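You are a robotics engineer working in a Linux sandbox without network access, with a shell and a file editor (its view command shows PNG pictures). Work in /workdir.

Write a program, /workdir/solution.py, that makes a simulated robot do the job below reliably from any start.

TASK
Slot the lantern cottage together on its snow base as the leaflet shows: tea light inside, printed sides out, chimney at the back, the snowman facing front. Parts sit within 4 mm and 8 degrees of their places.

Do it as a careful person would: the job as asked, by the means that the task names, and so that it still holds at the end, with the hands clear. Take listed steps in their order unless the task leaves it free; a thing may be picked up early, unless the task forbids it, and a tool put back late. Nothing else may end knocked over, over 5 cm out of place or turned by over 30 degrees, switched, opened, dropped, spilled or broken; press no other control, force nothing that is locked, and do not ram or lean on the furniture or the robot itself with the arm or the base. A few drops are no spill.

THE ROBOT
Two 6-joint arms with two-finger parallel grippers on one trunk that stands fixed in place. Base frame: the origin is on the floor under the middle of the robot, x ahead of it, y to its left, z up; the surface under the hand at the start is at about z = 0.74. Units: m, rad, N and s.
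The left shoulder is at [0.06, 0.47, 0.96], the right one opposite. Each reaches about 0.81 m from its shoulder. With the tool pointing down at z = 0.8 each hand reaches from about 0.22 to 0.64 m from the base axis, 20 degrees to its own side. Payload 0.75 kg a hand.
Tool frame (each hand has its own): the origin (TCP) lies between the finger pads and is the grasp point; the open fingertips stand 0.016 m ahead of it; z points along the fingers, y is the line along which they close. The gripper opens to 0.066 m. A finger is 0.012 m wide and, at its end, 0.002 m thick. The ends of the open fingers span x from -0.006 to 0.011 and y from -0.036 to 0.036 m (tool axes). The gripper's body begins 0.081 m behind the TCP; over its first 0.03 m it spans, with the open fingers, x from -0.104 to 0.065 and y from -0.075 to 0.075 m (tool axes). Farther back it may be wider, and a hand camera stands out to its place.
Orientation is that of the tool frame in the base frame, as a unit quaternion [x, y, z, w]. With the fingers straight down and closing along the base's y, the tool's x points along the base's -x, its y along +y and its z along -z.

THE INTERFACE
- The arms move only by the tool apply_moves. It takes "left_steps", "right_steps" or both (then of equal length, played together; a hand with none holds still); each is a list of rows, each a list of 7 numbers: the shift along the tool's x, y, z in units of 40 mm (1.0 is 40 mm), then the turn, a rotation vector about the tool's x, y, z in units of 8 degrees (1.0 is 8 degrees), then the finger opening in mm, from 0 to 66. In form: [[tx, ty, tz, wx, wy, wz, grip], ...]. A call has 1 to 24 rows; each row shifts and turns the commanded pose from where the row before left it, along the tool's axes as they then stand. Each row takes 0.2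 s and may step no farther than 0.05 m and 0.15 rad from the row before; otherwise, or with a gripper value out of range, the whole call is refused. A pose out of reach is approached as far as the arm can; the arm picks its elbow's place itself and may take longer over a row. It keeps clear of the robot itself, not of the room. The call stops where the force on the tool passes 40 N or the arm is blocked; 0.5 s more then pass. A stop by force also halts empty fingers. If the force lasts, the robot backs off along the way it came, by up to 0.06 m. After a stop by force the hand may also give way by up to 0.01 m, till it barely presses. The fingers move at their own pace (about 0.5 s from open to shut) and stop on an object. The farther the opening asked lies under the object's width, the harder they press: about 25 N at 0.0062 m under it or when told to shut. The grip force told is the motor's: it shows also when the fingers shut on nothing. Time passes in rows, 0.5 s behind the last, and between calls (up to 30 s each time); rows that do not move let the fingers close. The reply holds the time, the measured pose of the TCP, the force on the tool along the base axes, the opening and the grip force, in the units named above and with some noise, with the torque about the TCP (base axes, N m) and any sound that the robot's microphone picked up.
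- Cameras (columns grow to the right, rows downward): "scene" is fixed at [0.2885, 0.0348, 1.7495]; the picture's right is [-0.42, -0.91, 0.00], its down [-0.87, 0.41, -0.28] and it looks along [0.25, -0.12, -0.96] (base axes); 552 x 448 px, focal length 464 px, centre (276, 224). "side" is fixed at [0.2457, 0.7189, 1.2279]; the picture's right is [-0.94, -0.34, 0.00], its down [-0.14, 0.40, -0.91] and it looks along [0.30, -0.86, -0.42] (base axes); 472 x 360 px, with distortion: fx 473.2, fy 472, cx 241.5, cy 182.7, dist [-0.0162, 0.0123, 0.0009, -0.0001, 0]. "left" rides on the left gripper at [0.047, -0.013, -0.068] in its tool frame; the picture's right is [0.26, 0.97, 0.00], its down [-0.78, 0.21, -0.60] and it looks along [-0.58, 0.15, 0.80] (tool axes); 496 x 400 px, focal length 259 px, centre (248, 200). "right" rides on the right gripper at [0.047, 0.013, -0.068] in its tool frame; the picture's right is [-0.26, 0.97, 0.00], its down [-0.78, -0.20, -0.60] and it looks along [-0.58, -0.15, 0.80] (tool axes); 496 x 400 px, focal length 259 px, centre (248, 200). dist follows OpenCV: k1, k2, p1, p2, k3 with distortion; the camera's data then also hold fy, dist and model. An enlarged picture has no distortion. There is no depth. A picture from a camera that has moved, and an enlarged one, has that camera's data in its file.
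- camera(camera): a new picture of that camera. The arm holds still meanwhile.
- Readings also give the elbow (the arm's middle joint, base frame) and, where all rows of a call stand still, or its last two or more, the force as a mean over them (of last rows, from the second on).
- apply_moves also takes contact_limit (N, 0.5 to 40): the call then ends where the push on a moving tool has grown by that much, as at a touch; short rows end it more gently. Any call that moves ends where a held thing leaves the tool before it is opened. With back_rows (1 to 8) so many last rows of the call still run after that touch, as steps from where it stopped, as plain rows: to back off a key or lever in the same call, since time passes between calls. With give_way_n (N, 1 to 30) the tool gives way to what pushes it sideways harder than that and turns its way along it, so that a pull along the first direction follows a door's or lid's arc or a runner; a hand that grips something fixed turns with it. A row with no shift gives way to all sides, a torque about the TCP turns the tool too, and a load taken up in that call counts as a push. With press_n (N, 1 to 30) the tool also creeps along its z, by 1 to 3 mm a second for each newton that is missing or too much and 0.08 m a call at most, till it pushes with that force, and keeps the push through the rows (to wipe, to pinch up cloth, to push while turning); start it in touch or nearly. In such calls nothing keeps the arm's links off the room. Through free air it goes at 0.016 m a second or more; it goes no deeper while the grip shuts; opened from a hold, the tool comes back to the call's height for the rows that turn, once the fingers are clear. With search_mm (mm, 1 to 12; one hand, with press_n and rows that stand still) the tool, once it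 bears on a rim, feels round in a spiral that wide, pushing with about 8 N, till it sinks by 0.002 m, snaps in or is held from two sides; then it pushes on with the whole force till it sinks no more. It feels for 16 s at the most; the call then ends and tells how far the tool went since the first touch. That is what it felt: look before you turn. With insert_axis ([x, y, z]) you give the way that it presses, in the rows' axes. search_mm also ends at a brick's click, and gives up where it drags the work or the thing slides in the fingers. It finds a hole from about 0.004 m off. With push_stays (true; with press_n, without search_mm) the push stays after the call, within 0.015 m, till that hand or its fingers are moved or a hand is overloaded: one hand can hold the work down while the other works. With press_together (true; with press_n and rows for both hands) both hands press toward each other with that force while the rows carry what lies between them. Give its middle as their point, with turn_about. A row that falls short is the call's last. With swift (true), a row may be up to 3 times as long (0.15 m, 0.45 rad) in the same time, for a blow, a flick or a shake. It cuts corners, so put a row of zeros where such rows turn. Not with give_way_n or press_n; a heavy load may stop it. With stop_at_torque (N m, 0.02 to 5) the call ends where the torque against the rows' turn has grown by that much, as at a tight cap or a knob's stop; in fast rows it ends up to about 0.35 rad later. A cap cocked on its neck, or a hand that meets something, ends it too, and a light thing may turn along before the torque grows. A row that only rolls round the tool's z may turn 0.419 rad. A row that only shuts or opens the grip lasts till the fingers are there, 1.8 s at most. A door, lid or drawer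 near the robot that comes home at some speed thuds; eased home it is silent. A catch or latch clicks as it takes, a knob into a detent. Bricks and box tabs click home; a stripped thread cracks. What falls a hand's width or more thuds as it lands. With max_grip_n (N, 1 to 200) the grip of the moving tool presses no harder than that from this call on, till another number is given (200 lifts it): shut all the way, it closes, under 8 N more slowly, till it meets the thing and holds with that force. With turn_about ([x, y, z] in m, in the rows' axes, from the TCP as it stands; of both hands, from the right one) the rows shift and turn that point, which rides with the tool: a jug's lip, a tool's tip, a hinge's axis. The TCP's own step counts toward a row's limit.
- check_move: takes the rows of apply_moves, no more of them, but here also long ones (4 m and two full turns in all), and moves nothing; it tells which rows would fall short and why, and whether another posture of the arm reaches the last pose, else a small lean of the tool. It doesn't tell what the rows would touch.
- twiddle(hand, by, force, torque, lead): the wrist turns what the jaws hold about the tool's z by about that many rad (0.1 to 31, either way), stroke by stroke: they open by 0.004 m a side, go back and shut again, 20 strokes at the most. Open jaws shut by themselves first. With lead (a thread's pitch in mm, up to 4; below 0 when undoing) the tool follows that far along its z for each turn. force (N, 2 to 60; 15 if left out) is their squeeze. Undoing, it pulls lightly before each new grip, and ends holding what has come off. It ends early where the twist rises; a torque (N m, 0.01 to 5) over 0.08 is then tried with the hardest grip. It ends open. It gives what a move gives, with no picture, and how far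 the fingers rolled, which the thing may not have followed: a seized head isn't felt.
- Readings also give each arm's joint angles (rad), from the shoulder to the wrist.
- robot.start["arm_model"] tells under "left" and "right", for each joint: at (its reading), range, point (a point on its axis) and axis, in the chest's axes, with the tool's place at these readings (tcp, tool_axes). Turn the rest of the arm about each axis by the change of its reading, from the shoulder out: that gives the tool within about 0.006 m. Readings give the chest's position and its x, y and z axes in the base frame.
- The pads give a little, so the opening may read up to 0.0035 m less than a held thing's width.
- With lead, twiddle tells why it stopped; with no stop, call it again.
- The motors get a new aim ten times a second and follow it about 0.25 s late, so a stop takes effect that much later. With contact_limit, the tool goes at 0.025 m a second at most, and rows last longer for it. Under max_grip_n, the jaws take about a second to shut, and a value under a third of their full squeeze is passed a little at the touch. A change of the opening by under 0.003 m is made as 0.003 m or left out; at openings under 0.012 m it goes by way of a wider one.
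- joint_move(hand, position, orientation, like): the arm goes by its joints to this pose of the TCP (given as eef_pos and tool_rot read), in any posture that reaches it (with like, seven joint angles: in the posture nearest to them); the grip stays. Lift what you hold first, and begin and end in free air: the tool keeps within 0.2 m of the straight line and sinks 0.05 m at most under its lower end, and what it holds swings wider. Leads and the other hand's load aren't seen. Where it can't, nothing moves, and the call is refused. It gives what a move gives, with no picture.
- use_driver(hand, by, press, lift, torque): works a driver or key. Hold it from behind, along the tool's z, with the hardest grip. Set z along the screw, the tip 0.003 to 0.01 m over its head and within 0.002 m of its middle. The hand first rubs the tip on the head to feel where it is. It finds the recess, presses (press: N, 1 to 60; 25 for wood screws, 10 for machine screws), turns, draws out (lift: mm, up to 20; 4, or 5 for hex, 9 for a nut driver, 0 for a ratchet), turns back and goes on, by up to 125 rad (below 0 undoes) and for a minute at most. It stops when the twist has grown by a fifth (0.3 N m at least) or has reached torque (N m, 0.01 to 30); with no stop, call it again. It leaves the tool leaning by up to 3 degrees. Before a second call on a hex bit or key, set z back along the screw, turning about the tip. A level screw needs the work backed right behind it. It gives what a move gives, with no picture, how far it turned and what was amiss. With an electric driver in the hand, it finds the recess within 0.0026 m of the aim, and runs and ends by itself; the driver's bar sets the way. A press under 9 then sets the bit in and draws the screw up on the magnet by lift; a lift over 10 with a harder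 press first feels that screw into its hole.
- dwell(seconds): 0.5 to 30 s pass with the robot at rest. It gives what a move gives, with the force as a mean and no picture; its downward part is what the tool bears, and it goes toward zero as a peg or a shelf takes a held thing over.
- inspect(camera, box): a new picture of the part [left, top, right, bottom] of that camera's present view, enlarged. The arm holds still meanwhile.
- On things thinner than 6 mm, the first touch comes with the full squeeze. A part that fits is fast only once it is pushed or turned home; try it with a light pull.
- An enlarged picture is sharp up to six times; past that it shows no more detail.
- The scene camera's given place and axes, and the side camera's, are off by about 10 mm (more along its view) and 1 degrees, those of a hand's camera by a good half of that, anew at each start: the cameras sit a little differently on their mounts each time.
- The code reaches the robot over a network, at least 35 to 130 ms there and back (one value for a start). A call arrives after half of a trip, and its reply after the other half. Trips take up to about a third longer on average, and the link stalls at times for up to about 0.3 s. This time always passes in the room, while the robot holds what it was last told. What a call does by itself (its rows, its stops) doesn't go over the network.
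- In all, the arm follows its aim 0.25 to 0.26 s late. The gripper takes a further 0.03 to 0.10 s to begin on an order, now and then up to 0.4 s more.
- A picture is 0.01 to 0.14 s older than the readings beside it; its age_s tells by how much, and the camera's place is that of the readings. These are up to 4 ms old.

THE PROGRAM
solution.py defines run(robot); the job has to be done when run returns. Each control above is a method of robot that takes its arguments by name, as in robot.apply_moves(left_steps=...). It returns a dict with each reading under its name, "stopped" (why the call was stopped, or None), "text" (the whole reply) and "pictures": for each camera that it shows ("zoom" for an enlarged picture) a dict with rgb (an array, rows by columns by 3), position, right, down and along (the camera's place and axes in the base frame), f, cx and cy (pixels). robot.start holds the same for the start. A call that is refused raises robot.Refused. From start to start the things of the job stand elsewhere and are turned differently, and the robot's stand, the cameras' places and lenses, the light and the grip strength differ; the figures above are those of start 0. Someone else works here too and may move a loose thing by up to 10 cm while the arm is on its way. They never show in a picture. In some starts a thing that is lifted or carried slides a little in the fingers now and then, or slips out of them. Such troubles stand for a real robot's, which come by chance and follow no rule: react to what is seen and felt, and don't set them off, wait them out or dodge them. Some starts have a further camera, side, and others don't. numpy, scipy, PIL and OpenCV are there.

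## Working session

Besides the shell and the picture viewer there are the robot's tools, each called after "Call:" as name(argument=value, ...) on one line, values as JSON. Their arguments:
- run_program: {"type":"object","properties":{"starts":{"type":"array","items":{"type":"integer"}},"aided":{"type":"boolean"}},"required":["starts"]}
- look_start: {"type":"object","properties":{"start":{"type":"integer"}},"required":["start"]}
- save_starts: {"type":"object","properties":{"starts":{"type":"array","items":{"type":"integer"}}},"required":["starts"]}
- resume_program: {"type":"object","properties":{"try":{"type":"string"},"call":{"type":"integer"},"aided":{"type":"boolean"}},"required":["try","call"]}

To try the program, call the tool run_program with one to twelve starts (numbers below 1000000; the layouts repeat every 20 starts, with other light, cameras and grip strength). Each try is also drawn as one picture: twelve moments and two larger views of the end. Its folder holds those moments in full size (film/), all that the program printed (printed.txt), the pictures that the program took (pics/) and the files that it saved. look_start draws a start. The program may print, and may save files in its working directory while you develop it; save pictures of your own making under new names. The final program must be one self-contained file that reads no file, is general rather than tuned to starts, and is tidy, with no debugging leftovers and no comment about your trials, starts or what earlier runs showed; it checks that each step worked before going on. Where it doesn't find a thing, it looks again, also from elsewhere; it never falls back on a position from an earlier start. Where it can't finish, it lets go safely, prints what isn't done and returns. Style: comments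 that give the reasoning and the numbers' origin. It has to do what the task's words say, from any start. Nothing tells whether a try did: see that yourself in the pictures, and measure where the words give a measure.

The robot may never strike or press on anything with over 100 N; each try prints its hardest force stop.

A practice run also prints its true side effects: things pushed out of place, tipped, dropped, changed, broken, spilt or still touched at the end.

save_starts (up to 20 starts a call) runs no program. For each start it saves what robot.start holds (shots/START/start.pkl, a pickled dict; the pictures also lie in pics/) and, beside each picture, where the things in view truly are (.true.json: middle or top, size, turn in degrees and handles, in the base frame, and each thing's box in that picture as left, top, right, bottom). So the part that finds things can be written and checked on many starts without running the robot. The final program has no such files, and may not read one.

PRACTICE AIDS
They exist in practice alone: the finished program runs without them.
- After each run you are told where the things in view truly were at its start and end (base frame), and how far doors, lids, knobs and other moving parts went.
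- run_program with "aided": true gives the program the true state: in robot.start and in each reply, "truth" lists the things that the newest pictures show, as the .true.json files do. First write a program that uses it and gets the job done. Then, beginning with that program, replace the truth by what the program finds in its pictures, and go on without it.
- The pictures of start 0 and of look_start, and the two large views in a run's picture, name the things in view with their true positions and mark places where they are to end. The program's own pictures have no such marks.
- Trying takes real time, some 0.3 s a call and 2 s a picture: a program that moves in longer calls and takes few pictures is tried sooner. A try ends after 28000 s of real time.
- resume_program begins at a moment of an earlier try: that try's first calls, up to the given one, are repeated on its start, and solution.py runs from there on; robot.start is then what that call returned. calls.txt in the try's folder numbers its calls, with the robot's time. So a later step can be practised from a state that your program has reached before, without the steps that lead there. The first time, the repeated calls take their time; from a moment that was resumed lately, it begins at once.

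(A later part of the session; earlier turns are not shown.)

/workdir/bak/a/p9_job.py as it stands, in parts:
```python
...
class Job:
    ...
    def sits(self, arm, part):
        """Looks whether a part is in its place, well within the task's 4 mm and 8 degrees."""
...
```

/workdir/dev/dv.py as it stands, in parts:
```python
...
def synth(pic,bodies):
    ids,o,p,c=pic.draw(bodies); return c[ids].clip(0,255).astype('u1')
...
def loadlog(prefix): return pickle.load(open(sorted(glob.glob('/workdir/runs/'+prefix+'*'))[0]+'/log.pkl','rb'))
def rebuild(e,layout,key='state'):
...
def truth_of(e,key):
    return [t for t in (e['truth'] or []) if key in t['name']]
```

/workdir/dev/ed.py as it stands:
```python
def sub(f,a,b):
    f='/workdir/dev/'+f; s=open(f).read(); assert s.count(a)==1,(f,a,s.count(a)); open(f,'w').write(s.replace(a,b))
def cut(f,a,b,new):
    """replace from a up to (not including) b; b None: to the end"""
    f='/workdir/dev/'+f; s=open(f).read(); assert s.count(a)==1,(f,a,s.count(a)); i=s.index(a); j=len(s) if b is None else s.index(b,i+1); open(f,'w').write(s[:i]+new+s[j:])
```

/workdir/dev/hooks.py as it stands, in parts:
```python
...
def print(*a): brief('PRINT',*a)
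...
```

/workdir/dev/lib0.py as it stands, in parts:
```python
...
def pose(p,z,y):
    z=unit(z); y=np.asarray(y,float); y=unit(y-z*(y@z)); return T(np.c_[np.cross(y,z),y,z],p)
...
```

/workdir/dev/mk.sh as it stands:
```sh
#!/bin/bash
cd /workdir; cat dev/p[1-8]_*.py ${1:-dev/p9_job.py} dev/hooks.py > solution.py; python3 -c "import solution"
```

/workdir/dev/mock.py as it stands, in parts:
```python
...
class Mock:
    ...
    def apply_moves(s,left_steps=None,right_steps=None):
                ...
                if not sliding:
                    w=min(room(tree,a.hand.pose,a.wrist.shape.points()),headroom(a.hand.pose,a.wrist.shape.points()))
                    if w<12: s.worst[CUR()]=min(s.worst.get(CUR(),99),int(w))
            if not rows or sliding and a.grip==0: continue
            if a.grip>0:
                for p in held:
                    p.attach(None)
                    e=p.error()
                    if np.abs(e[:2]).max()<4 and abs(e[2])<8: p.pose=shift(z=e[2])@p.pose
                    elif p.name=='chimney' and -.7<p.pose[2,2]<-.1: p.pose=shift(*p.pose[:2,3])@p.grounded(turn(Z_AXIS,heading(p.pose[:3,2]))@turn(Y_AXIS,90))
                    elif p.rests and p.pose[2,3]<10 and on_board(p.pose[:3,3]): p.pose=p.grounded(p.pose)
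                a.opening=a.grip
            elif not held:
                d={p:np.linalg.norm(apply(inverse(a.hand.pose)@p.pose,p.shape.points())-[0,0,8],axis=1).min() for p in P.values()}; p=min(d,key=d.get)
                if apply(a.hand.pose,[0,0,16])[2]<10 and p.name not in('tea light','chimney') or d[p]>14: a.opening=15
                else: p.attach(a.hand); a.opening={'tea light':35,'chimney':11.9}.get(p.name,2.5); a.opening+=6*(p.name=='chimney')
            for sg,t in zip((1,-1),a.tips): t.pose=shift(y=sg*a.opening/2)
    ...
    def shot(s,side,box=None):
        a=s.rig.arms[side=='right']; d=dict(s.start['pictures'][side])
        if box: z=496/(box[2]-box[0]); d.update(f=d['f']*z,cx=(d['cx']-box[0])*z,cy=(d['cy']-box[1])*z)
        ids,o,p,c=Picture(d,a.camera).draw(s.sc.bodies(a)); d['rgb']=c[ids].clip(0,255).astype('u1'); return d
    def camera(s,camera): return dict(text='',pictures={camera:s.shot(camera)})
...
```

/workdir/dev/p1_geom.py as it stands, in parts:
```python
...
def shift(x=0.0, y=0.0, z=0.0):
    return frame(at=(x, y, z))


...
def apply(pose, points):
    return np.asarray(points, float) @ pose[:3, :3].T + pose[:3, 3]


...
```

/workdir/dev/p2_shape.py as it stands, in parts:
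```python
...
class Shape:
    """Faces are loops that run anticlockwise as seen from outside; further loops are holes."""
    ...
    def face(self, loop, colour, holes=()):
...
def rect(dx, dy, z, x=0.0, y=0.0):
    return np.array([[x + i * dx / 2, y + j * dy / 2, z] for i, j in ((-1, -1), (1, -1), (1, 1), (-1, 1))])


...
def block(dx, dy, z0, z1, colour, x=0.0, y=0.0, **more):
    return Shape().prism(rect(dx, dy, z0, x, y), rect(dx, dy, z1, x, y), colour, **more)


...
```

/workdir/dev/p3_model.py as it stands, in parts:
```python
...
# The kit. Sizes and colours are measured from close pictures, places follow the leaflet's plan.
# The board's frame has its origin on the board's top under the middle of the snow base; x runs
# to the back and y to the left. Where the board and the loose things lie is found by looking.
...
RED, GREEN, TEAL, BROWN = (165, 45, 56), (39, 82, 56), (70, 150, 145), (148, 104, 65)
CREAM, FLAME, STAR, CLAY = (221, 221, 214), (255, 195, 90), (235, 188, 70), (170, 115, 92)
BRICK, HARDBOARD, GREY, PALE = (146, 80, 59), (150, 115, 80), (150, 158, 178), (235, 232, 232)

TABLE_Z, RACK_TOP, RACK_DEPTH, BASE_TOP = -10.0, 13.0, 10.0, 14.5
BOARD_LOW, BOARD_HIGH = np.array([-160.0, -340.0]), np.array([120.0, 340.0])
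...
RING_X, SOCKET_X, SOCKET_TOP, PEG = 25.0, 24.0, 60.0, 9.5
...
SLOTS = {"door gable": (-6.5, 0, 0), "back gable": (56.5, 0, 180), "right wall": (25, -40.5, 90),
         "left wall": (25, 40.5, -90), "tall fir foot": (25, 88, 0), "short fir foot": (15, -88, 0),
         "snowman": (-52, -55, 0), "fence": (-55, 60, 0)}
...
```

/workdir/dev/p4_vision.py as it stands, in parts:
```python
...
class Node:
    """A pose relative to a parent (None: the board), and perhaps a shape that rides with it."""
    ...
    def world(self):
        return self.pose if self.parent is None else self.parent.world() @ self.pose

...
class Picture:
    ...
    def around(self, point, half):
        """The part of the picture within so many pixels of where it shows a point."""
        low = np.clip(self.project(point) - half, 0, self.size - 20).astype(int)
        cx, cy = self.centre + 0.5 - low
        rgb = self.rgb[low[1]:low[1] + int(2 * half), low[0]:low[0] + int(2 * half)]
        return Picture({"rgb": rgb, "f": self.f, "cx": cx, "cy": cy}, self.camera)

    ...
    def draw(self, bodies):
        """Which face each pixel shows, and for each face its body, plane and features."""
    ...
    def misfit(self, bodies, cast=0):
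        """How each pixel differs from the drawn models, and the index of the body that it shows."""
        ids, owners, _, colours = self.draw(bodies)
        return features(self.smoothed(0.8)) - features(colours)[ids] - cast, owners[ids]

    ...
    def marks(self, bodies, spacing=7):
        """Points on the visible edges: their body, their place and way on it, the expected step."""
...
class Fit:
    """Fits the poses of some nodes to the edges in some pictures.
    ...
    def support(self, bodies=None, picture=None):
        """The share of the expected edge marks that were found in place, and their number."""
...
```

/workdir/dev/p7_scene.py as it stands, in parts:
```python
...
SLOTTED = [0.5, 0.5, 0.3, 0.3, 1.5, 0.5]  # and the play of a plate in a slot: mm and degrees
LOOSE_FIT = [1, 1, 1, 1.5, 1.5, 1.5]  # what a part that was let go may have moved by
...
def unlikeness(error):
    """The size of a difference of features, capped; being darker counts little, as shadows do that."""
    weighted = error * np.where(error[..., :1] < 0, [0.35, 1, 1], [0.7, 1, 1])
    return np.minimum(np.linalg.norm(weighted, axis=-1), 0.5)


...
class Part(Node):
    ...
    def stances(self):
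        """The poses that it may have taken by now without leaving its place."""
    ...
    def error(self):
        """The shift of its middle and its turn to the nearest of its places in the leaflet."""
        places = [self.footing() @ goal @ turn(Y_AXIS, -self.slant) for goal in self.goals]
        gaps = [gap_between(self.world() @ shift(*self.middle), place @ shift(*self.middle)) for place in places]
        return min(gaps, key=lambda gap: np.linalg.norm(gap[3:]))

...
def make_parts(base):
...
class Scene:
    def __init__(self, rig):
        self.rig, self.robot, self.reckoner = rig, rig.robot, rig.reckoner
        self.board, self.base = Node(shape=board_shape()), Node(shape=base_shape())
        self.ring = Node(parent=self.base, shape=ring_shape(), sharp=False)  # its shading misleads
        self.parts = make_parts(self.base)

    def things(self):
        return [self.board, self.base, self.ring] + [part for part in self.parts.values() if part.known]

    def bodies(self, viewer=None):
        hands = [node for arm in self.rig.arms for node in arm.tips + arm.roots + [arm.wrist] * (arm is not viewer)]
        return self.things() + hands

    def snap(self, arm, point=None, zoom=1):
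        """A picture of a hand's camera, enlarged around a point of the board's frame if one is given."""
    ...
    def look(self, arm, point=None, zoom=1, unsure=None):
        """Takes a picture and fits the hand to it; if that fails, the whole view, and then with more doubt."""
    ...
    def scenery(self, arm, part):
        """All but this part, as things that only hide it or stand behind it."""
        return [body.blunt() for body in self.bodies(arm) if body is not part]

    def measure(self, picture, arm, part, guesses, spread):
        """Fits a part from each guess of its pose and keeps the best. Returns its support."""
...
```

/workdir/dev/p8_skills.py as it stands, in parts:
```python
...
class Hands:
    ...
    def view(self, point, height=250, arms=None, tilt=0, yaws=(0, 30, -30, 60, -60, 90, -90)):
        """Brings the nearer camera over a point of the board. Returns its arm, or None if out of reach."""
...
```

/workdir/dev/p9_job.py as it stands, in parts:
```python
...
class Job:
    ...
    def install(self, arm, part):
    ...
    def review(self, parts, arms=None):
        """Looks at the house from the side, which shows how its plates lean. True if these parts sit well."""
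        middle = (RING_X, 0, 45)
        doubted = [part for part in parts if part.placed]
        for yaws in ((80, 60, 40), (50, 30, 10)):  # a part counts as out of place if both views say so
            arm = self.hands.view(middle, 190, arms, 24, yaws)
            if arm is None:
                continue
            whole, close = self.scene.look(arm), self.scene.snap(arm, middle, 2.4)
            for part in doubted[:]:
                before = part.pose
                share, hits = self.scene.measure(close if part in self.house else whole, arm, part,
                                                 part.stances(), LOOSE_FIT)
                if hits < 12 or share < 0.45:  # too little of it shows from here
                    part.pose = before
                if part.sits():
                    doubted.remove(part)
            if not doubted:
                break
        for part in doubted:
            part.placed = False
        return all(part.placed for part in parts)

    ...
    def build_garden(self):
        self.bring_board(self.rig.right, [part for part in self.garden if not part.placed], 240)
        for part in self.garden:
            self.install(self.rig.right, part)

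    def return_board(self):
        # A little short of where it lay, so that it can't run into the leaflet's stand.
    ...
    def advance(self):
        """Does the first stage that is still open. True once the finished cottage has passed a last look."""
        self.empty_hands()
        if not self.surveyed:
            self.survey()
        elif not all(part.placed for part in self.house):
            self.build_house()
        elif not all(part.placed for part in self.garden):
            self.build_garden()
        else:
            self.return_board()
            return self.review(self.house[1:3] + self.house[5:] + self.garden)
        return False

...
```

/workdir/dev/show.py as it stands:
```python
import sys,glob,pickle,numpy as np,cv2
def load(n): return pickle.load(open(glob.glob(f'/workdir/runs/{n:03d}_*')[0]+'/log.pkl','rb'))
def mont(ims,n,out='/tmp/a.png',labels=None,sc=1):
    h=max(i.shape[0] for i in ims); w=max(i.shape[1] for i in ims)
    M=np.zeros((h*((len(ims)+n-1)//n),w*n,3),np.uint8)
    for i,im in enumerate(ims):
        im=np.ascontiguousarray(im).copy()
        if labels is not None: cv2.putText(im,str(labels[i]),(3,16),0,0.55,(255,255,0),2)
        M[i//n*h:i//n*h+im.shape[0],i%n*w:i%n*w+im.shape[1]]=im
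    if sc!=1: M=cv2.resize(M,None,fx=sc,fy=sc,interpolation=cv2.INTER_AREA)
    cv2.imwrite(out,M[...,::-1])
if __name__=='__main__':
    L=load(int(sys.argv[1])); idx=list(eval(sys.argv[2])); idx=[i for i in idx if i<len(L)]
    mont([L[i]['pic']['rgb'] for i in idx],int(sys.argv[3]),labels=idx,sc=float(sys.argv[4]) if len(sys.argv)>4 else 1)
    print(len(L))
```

```bash
cd /workdir && for s in 20 27 30 38 39; do n=$(grep -n "^review" runs/029_start$s/trace.txt | tail -1 | cut -d: -f1); sed -n "$n,+8p" runs/029_start$s/trace.txt | grep "gable 0\|gable 1\|sits.*gable" | cut -c1-100; done; sed -n 362,368p runs/mock0_/trace.txt | cut -c1-150; cat > /tmp/v.py <<'EOF'
exec(open('/workdir/dev/dv.py').read())
L=loadlog('mock0_'); R=loadlog('029_start27'); R2=loadlog('029_start39')
mont([L[105]['overlay'],L[108]['overlay'],L[46]['overlay'],R[-2]['overlay'],R2[-2]['overlay'],R2[-3]['overlay']],3)
EOF
python3 /tmp/v.py
```

```text
  #156 c554 r z2.4 | door gable 1.00/9 [ 0.2  0.6  0.3 -0.5  4.7 -0.1]
  sits c554 door gable True [ 0.5  1.  -0.2 -0.5  0.2  0. ]
  # | back gable 1.00/11 [ 0.2 -0.  -0.1 -0.1 -0.2 -0.3]
  sits c554 back gable True [ 0.3  0.3 -0.6 -0.5  0.1 -0.1]
  #116 c432 r z2.4 | door gable 0.78/7 [-0.3  0.  -0.   0.   4.3 -0.5]
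  sits c432 door gable True [-0.6 -0.1 -0.6  0.2 -0.2 -0.5]
  # | back gable 1.00/11 [ 0.6 -0.  -0.2 -0.   0.5 -0.9]
  sits c432 back gable True [-0.7  0.  -0.8 -0.2 -0.2 -0.3]
  #126 c515 r z2.4 | door gable 1.00/8 [ 0.1  0.2  0.1 -0.2  4.5 -0.1]
  sits c515 door gable True [ 0.5 -0.6  0.   0.5  0.1 -0. ]
  # | back gable 1.00/11 [ 0.2 -0.1  0.   0.1  0.3 -0.3]
  sits c515 back gable True [-0.1  0.8 -0.8 -0.3 -0.1  0.1]
  #118 c437 r z2.4 | door gable 1.00/7 [ 0.3  0.1  0.1 -0.1  4.4  0.3]
  sits c437 door gable True [ 0.1 -0.1 -0.2  0.4 -0.  -0.3]
  # | back gable 1.00/11 [ 0.1 -0.1  0.   0.1  0.  -0.2]
  sits c437 back gable True [ 0.1 -0.1 -0.6  0.2  0.1 -0.5]
  #102 c378 r z2.4 | door gable 0.52/13 [-0.2  0.4  0.2 -0.3 -1.7 -0.7]
  sits c378 door gable True [ 1.1 -0.1 -0.4  0.   1.6  0.8]
  # | back gable 1.00/11 [ 0.3  0.  -0.1 -0.1 -0.  -0.6]
  sits c378 back gable True [-0.2 -0.4 -0.5  0.1  0.1 -0.3]
  sits c361 snowman True [ 0.3  0.3  0.1  0.2  0.1 -0.4]
  # | fence 0.95/20 [-0.1 -0.1 -0.1  0.1 -0.7  0.1]
  sits c361 fence True [ 0.2  0.  -0.1  0.1  0.3 -0.3]
  travel c362 r to [-39.5 -76.9 208.3] err [ 0.  0. -0.  0.  0.  0.] t492
  #107 c363 r z1.0 ok 0.94/404 dh [ 0.1 -0.1 -1.3 -0.  -0.  -0. ]
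  #108 c364 r z2.4 | back gable 0.68/17 [-0.1  0.2 -0.   0.3 -2.   0.1]
  sits c364 back gable False [-2.9  0.9  0.1  1.  -4.2  0. ]
```

View /tmp/a.png

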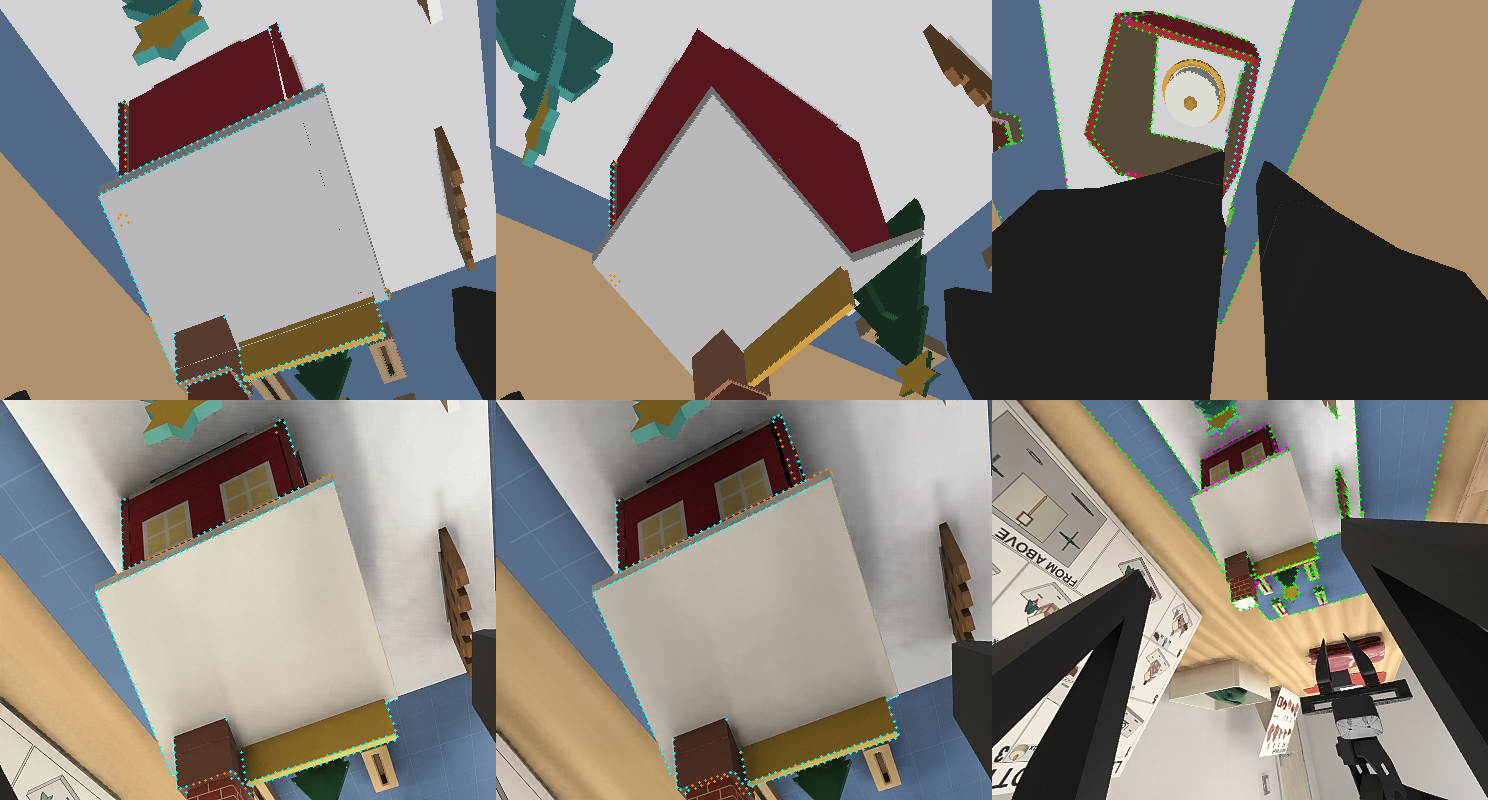

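```bash
cd /workdir && cat > /tmp/v.py <<'EOF'
exec(open('/workdir/dev/dv.py').read())
np.set_printoptions(precision=1)
for d in sorted(glob.glob('/workdir/runs/02[89]*/log.pkl'))+['/workdir/runs/mock0_/log.pkl']:
    L=pickle.load(open(d,'rb')); lay=int(d.split('start')[1].split('/')[0]) if 'start' in d else 0
    for i,e in enumerate(L):
        if abs(e['pic']['f']/259.2-2.4)<.05 and 'ok' not in e and e['state']['parts']['roof'][3]:
            out=[]
            for name in('door gable','back gable'):
                sc,arm,pic=rebuild(e,lay); part=sc.parts[name]
                if not part.placed: continue
                others=sc.scenery(arm,part); res=[]; errs=[]; own=0
                for g in part.stances():
                    part.pose=g; sh,h=Fit([pic],others+[part],{part:LOOSE_FIT},(10,6,3)).support()
                    er,ow=pic.misfit(others+[part]); errs.append(er); own=own|(ow==len(others)); res.append((sh,h,part.error()[4]))
                c=[unlikeness(er)[own>0].sum() for er in errs]
                t=truth_of(e,name); b=truth_of(e,'snow base')
                tt=f"T{t[0]['tilt']} {(t[0]['centre'][0]-b[0]['centre'][0])*1000-SLOTS[name][0]:.0f}" if t and b else ''
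                out.append(name[0]+' '+tt+' '+' '.join(f'{s:.2f}/{h}/{l:.1f}/{k-min(c):.0f}' for (s,h,l),k in zip(res,c)))
            print(d.split('/')[-2][2:].replace('_start',' '),i,e['side'][0],' | '.join(out))
EOF
python3 /tmp/v.py
```

```text
9 20 112 l d T0 0 0.44/7/0.0/50 1.00/8/-4.5/0 0.47/8/3.8/133 | b T0 0 1.00/11/-0.3/5 1.00/11/1.9/0 1.00/11/-2.6/11
9 20 156 r d T0 -1 0.29/4/0.0/68 1.00/9/-4.5/0 0.30/6/3.4/122 | b T0 -1 1.00/11/-0.1/0 0.91/10/2.1/0 1.00/12/-2.1/4
9 27 71 l d T0 -0 0.47/8/0.3/68 0.78/7/-4.3/0 0.48/10/4.0/176 | b T0 -0 1.00/10/0.2/10 0.92/11/2.6/0 1.00/11/-2.1/1
9 27 116 r d T0 -1 0.33/8/0.1/80 0.78/7/-4.4/0 0.48/11/3.4/151 | b T0 -1 1.00/11/0.4/0 0.90/9/2.3/1 0.91/10/-1.8/10
9 30 82 l d T0 0 0.42/8/0.8/3 0.60/3/-4.3/0 0.50/9/3.0/68 | b T1 1 0.53/10/-0.2/0 0.53/9/2.0/8 0.65/11/-2.3/0
9 30 126 r d T0 -1 0.52/11/-0.0/32 1.00/8/-4.4/0 0.46/11/3.7/164 | b T0 0 1.00/11/0.2/5 1.00/11/2.2/0 0.91/10/-2.1/21
9 38 73 l d T0 -0 0.38/5/0.1/54 1.00/8/-4.4/0 0.35/7/4.0/142 | b T0 -0 0.80/12/0.1/27 0.69/11/2.2/10 0.56/10/-2.4/0
9 38 118 r d T0 0 0.44/8/0.6/37 1.00/7/-4.5/0 0.40/8/3.0/65 | b T0 0 1.00/11/0.1/0 1.00/11/2.0/3 1.00/11/-2.2/8
9 39 57 l d T0 -1 0.60/12/0.8/58 1.00/10/-4.3/0 0.38/8/3.7/79 | b T0 -1 0.68/13/0.1/0 0.58/11/1.9/12 0.58/11/-2.0/1
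9 39 102 r d T0 -0 0.52/13/1.6/45 0.70/7/-4.4/0 0.44/11/3.3/74 | b T0 -0 1.00/11/0.1/0 1.00/10/2.2/8 1.00/11/-2.0/4
ck0_ 61 l d  1.00/8/0.1/0 1.00/8/-4.3/27 0.59/10/3.5/64 | b  1.00/10/0.1/0 1.00/9/2.6/1 0.70/7/-3.0/15
ck0_ 105 r d  1.00/4/0.3/0 1.00/2/-4.3/12 0.61/11/3.8/192 | b  0.55/21/0.1/249 0.32/21/1.8/594 0.69/18/-2.2/0
ck0_ 108 r d  1.00/20/0.2/0 0.96/22/-1.2/5 0.91/20/1.2/139 | b  0.38/17/-0.4/289 0.33/19/3.4/486 0.68/17/-4.2/0
ck0_ 139 l d  0.80/8/-0.2/0 1.00/8/-4.3/38 0.62/10/3.2/93 | b  1.00/9/0.0/0 0.88/7/2.9/0 0.75/6/-3.2/28
ck0_ 145 r d  1.00/4/0.2/0 1.00/2/-4.3/6 0.65/11/3.8/105 | b  1.00/22/0.3/0 0.68/19/1.9/128 1.00/21/-1.6/22
```

```bash
cd /workdir && cat > /tmp/v.py <<'EOF'
exec(open('/workdir/dev/dv.py').read())
ims=[]
for pre,lay,i in (('029_start27',27,71),('029_start27',27,116),('029_start38',38,73),('029_start39',39,102)):
    e=loadlog(pre)[i]; sc,arm,pic=rebuild(e,lay); part=sc.parts['door gable']; print(arm.camera.world()[:3,3], part.error())
    c=apply(part.pose,[0,42*np.sign(arm.camera.world()[1,3]),25]); p=pic.around(c,45)
    big=Picture(dict(rgb=cv2.resize((255*(p.rgb/255.)**.6).astype('u1'),None,fx=4,fy=4,interpolation=cv2.INTER_CUBIC),f=p.f*4,cx=(p.centre[0]+.5)*4,cy=(p.centre[1]+.5)*4),p.camera)
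    ims+=[np.ascontiguousarray(big.rgb),synth(big,sc.bodies(arm))]
mont(ims,4)
EOF
python3 /tmp/v.py
```

```text
[-23.27 167.61 258.53] [-0.6  -0.49 -0.61  0.21 -0.12 -0.44]
[  -9.24 -160.47  248.39] [-0.57 -0.14 -0.6   0.15 -0.17 -0.45]
[-17.82 165.91 251.85] [-0.04 -0.67 -0.16  0.39  0.   -0.37]
[ -10.37 -158.63  247.15] [-0.39  0.56 -0.21 -0.29 -0.05  0.04]
```

View /tmp/a.png

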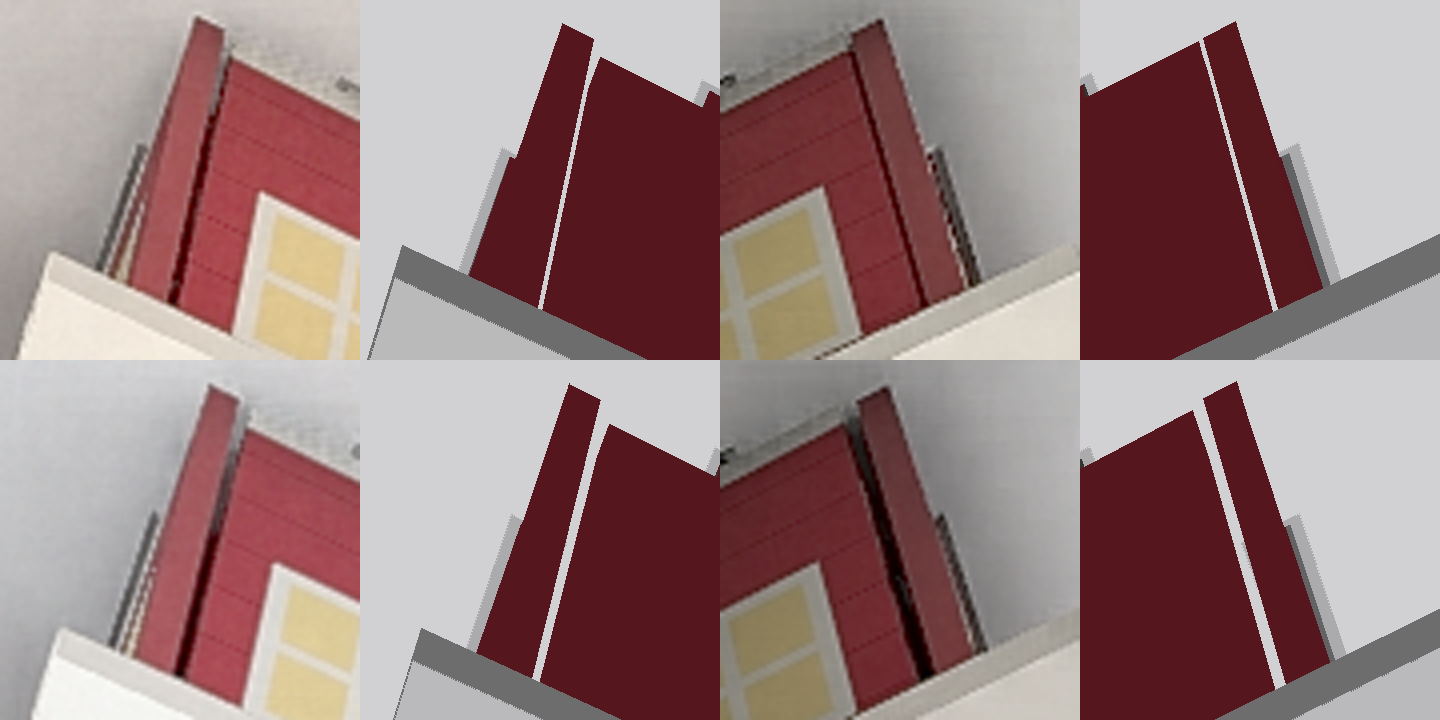

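```bash
cd /workdir && cat > /tmp/e1.py <<'EOF'
import sys; sys.path.insert(0,'/workdir/dev')
from ed import *
sub('p7_scene.py','''        self.parts = make_parts(self.base)
''','''        self.gloom = Node(parent=self.base, shape=Shape().face(rect(66, 80, BASE_TOP + 0.1, RING_X), NIGHT), sharp=False)
        self.parts = make_parts(self.base)
''')
sub('p7_scene.py','''        return self.things() + hands
''','''        return self.things() + hands + [self.gloom] * self.parts["roof"].placed  # the floor, seen through the gaps
''')
sub('p3_model.py','''(150, 158, 178), (235, 232, 232)
''','''(150, 158, 178), (235, 232, 232)
NIGHT = (25, 20, 20)
''')
EOF
python3 /tmp/e1.py; cat > /tmp/v.py <<'EOF'
exec(open('/workdir/dev/dv.py').read())
np.set_printoptions(precision=1)
e=loadlog('mock0_')[108]; sc,arm,pic=rebuild(e,0); print(sc.parts['roof'].error(),sc.parts['back gable'].error(), sc.parts['roof'].pose[:3,3],sc.parts['back gable'].pose[:3,3],sc.base.pose[:3,3])
for b,pl,w,s in pic.marks(sc.bodies(arm)):
    if b.name=='back gable': print(pl[-30:].round(0).tolist())
for d in sorted(glob.glob('/workdir/runs/02[89]*/log.pkl')):
    L=pickle.load(open(d,'rb')); lay=int(d.split('start')[1].split('/')[0]) if 'start' in d else 0
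    for i,e in enumerate(L):
        if abs(e['pic']['f']/259.2-2.4)<.05 and 'ok' not in e and e['state']['parts']['roof'][3]:
            out=[]
            for name in('door gable','back gable'):
                sc,arm,pic=rebuild(e,lay); part=sc.parts[name]
                if not part.placed: continue
                others=sc.scenery(arm,part); res=[]
                for g in part.stances():
                    part.pose=g; sh,h=Fit([pic],others+[part],{part:SLOTTED},(10,6,3)).support(); res.append((sh,h,part.error()[4]))
                out.append(name[0]+' '+' '.join(f'{s:.2f}/{h}/{l:.1f}' for (s,h,l) in res))
            print(d.split('/')[-2][2:].replace('_start',' '),i,e['side'][0],' | '.join(out))
EOF
python3 /tmp/v.py
```

```text
[ 1.  -0.9  0.8 -1.2 -0.7  0.5] [-1.3  1.   0.   0.8 -2.2  0.1] [24.1  2.2 67.8] [56.6 -0.9 14.6] [0.4 0.7 0.1]Traceback (most recent call last):
  File "/tmp/v.py", line 4, in <module>
    for b,pl,w,s in pic.marks(sc.bodies(arm)):
                              ~~~~~~~~~^^^^^
  File "/workdir/dev/p7_scene.py", line 195, in bodies
    return self.things() + hands + [self.gloom] * self.parts["roof"].placed  # the floor, seen through the gaps
                                   ~~~~~~~~~~~~~^~~~~~~~~~~~~~~~~~~~~~~~~~~
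TypeError: can't multiply sequence by non-int of type 'numpy.bool'
```

```bash
cd /workdir && sed -i 's/\[self.gloom\] \* self.parts\["roof"\].placed  # the floor, seen through the gaps/[self.gloom] * int(self.parts["roof"].placed)  # the floor, seen through gaps/' dev/p7_scene.py && python3 /tmp/v.py
```

```text
[ 1.  -0.9  0.8 -1.2 -0.7  0.5] [-1.3  1.   0.   0.8 -2.2  0.1] [24.1  2.2 67.8] [56.6 -0.9 14.6] [0.4 0.7 0.1]
[[0.0, 42.0, 0.0], [1.0, 41.0, 0.0], [-2.0, 42.0, 2.0], [-1.0, 42.0, 6.0], [-2.0, 42.0, 10.0], [-2.0, 42.0, 15.0], [-2.0, 42.0, 19.0], [-2.0, 42.0, 23.0], [-2.0, 42.0, 26.0], [-2.0, 42.0, 30.0], [-2.0, 42.0, 34.0], [0.0, 42.0, 61.0], [2.0, 42.0, 34.0], [2.0, 42.0, 30.0], [2.0, 42.0, 26.0], [2.0, 42.0, 23.0], [2.0, 42.0, 19.0], [2.0, 42.0, 15.0], [2.0, 42.0, 10.0], [2.0, 42.0, 6.0], [2.0, 42.0, 2.0], [-2.0, 41.0, 62.0], [-2.0, 39.0, 63.0], [-2.0, 37.0, 65.0], [2.0, 37.0, 65.0], [2.0, 39.0, 63.0], [2.0, 41.0, 62.0]]
9 20 112 l d 0.29/5/-0.2 0.86/6/-4.6 0.33/7/2.9 | b 1.00/11/-0.6 1.00/11/1.0 1.00/11/-2.4
9 20 156 r d 0.47/8/0.4 1.00/6/-4.5 0.35/7/2.8 | b 1.00/11/0.1 0.73/8/2.1 1.00/12/-1.0
9 27 71 l d 0.50/9/0.2 0.88/7/-4.3 0.48/10/4.4 | b 1.00/10/0.5 0.62/8/3.0 1.00/10/-1.4
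9 27 116 r d 0.39/9/0.5 1.00/7/-4.4 0.46/11/3.4 | b 1.00/11/0.9 0.58/7/3.2 0.91/10/-0.5
9 30 82 l d 0.79/15/0.0 0.80/4/-4.1 0.58/11/2.8 | b 0.55/11/-0.3 0.41/7/2.3 0.59/10/-1.7
9 30 126 r d 0.55/12/0.1 1.00/8/-4.4 0.55/12/3.6 | b 1.00/11/0.4 1.00/11/1.9 0.91/10/-1.3
9 38 73 l d 0.53/8/0.6 0.89/8/-4.4 0.40/8/3.3 | b 0.71/10/-0.2 0.50/7/2.0 0.59/10/-2.0
9 38 118 r d 0.25/4/-0.1 0.88/7/-4.5 0.33/7/3.1 | b 1.00/11/0.3 1.00/11/1.9 1.00/11/-1.3
9 39 57 l d 0.72/13/0.2 0.78/7/-4.4 0.52/11/2.6 | b 0.65/13/0.0 0.60/12/1.6 0.56/10/-1.5
9 39 102 r d 0.75/18/0.2 0.55/6/-4.2 0.71/17/3.1 | b 1.00/11/0.3 0.64/7/2.5 1.00/11/-1.1
```

```bash
cd /workdir && cat > /tmp/e1.py <<'EOF'
import sys; sys.path.insert(0,'/workdir/dev')
from ed import *
sub('p7_scene.py','''        self.gloom = Node(parent=self.base, shape=Shape().face(rect(66, 80, BASE_TOP + 0.1, RING_X), NIGHT), sharp=False)
''','''        # Under the roof the gaps between the plates are too fine and dark to tell anything: this fills them.
        self.core = Node(parent=self.base, shape=block(63, 84.4, BASE_TOP, 72, RED, RING_X), sharp=False)
''')
sub('p7_scene.py','''[self.gloom] * int(self.parts["roof"].placed)  # the floor, seen through gaps''','''[self.core] * int(self.parts["roof"].placed)''')
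sub('p3_model.py','''NIGHT = (25, 20, 20)
''','')
EOF
python3 /tmp/e1.py; sed -i '3,5d' /tmp/v.py; python3 /tmp/v.py
```

```text
9 20 112 l d 0.75/3/-0.3 1.00/6/-4.5 0.78/7/3.0 | b 1.00/11/-0.6 0.67/2/4.2 1.00/11/-2.4
9 20 156 r d 0.86/6/0.4 1.00/5/-4.5 0.50/5/3.0 | b 1.00/8/0.1 1.00/1/4.3 1.00/5/-1.7
9 27 71 l d 1.00/8/0.1 1.00/8/-4.4 0.64/7/4.5 | b 1.00/10/0.5 0.60/6/3.1 1.00/9/-1.4
9 27 116 r d 0.55/6/0.4 1.00/7/-4.4 0.82/9/3.6 | b 1.00/8/0.9 0.67/2/4.6 0.40/2/-2.3
9 30 82 l d 0.67/6/1.0 1.00/1/-4.3 0.89/8/2.8 | b 1.00/10/-0.3 1.00/1/4.4 1.00/8/-2.2
9 30 126 r d 0.91/10/0.1 1.00/7/-4.4 0.80/8/3.5 | b 1.00/11/0.4 1.00/11/1.9 0.91/10/-1.3
9 38 73 l d 1.00/5/0.7 1.00/6/-4.4 0.50/5/3.5 | b 1.00/10/-0.2 1.00/1/4.3 1.00/7/-2.4
9 38 118 r d 1.00/5/0.1 1.00/5/-4.5 0.73/8/2.8 | b 1.00/10/0.3 1.00/3/4.1 1.00/10/-1.3
9 39 57 l d 1.00/10/0.8 1.00/6/-4.4 0.80/8/4.0 | b 1.00/11/0.1 0.91/10/1.8 0.91/10/-1.6
9 39 102 r d 0.64/7/1.6 0.62/5/-4.4 0.67/8/3.6 | b 1.00/7/0.4 1.00/1/4.4 1.00/8/-1.4
```

```bash
cd /workdir && cat > /tmp/e1.py <<'EOF'
import sys; sys.path.insert(0,'/workdir/dev')
from ed import *
cut('p9_job.py','''        for yaws in ((80, 60, 40)''','''            if not doubted:''','''        # From square to the side, both gables' edges show against the snow. A doubt gets a second view.
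        for height, tilt in ((190, 24), (160, 32)):
            arm = self.hands.view(middle, height, arms, tilt, (100, 90, 75, 55, 30))
            if arm is None:
                continue
            whole, close = self.scene.look(arm), self.scene.snap(arm, middle, 2.4)
            for part in doubted[:]:
                before = part.pose
                share, hits = self.scene.measure(close if part in self.house else whole, arm, part,
                                                 part.stances(), SLOTTED if "gable" in part.name else LOOSE_FIT)
                if hits < 7 or share < 0.5 or part.sits():  # nothing speaks against it
                    part.pose = before
                    doubted.remove(part)
''')
sub('p9_job.py','''            self.install(self.rig.right, part)
''','''            self.install(self.rig.right, part)
        self.review(self.house[1:3] + self.house[5:] + self.garden, [self.rig.right])
''')
sub('p9_job.py','''return self.review(self.house[1:3] + self.house[5:] + self.garden)''','''return self.review(self.house[5:] + self.garden)''')
EOF
python3 /tmp/e1.py; sed -n '/def review/,/def build_garden/p' dev/p9_job.py
```

```text
    def review(self, parts, arms=None):
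        """Looks at the house from the side, which shows how its plates lean. True if these parts sit well."""
        middle = (RING_X, 0, 45)
        doubted = [part for part in parts if part.placed]
        # From square to the side, both gables' edges show against the snow. A doubt gets a second view.
        for height, tilt in ((190, 24), (160, 32)):
            arm = self.hands.view(middle, height, arms, tilt, (100, 90, 75, 55, 30))
            if arm is None:
                continue
            whole, close = self.scene.look(arm), self.scene.snap(arm, middle, 2.4)
            for part in doubted[:]:
                before = part.pose
                share, hits = self.scene.measure(close if part in self.house else whole, arm, part,
                                                 part.stances(), SLOTTED if "gable" in part.name else LOOSE_FIT)
                if hits < 7 or share < 0.5 or part.sits():  # nothing speaks against it
                    part.pose = before
                    doubted.remove(part)
            if not doubted:
                break
        for part in doubted:
            part.placed = False
        return all(part.placed for part in parts)

    def build_house(self):
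        arm, gables, walls, (roof, chimney) = self.rig.left, self.house[1:3], self.house[3:5], self.house[5:]
        for part in self.house:
            if part.rests and not part.placed:
                self.gather(part)
        self.bring_board(arm, [part for part in self.house if not part.placed or part in (roof, chimney)], 190)
        for part in (chimney, roof):  # they come off again if they or what is under them are amiss
            if not all(under.placed for under in self.house[:self.house.index(part) + 1]):
                self.gather(part, 30)
        for _ in range(4):
            if roof.placed:
                break
            for gable in gables:  # upright, they would leave a wall only 1 mm at each end
                gable.slant = 0.0 if all(wall.placed for wall in walls) else SLANT
            for part in self.house[:5]:
                self.install(arm, part)
            for gable in gables:
                gable.slant = 0.0
            if self.review(gables + walls, [arm]):
                self.install(arm, roof)
        self.install(arm, chimney)
        self.review(gables + [roof, chimney], [arm])

    def build_garden(self):
```

```bash
cd /workdir && cat > /tmp/e1.py <<'EOF'
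import sys; sys.path.insert(0,'/workdir/dev')
from ed import *
sub('p9_job.py','''                if hits < 7 or share < 0.5 or part.sits():  # nothing speaks against it
                    part.pose = before
                    doubted.remove(part)
''','''                if hits < 7 or share < 0.5:  # too little of it shows from here
                    part.pose = before
                if part.sits():
                    doubted.remove(part)
''')
s=open('/workdir/dev/mock.py').read()
s=s.replace("p.pose=shift(z=e[2])@p.pose","p.pose=shift(z=e[2])@p.pose if p.name!='roof' else shift(p.pose[0,3]-25)@p.goals[0]")
s=s.replace("draw(s.sc.bodies(a))","draw([b for b in s.sc.bodies(a) if b is not s.sc.core])")
open('/workdir/dev/mock.py','w').write(s)
EOF
python3 /tmp/e1.py; bash dev/mk.sh && export OMP_NUM_THREADS=1 && echo 0 1 | xargs -n1 -P2 python3 dev/mock.py; grep -A3 "^review" runs/mock0_/trace.txt | grep "travel\|gable" | cut -c1-120
```

```text
c348 PRINT The cottage is built.
{'apply_moves': 8, 'camera': 4, 'inspect': 0} placed 13 real 138 cpu 136 sim 467 calls 348 pics 105
layout 1 sim 467 close {'[398.3  92.  7': 11, 'short fir top ': 11, 'snowman [-52.1': 10, 'fence [-55.7  ': 9} maxerr [1.  0.7 0.  1.2 1.2 7. ] ['398.3  92.  751.', ' 398.3 -163.   7', '408.3 -38.  751.']
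c366 PRINT The cottage is built.
{'apply_moves': 9, 'camera': 4, 'inspect': 1} placed 13 real 152 cpu 149 sim 499 calls 366 pics 110
layout 0 sim 499 close {'[456.3 150.8 7': 10, 'fence [-55.2  ': 11} maxerr [1.5 1.2 0.  1.  0.9 1.3] ['456.3 150.8 751.', ' 456.3 -224.2  7', '556.3 -39.2 751.']
  travel c137 l to [ 42.4  98.8 208.3] err [-0.  0.  0.  0. -0.  0.] t187
  #40 c139 l z2.4 | door gable 0.99/104 [ 0.1  0.1 -0.1 -0.1 -0.1 -0. ]
  travel c161 l to [ 42.4  98.8 208.3] err [-0.  0.  0.  0. -0.  0.] t213
  #48 c163 l z2.4 | door gable 1.00/93 [ 0.4  0.1 -0.1 -0.  -0.2 -0.2]
  travel c197 l to [ 42.4  98.8 208.3] err [-0.  0. -0.  0. -0.  0.] t260
  #61 c199 l z2.4 | door gable 1.00/10 [ 0.  -0.  -0.   0.   0.2 -0. ]
  travel c342 r to [ 42.4 -98.8 208.3] err [-0.  0.  0. -0. -0. -0.] t456
  #101 c344 r z2.4 | door gable 1.00/10 [-0.1 -0.1 -0.   0.  -0.3 -0.1]
  travel c362 r to [ -1.  -96.9 208.3] err [-0.  0. -0. -0. -0. -0.] t491
```

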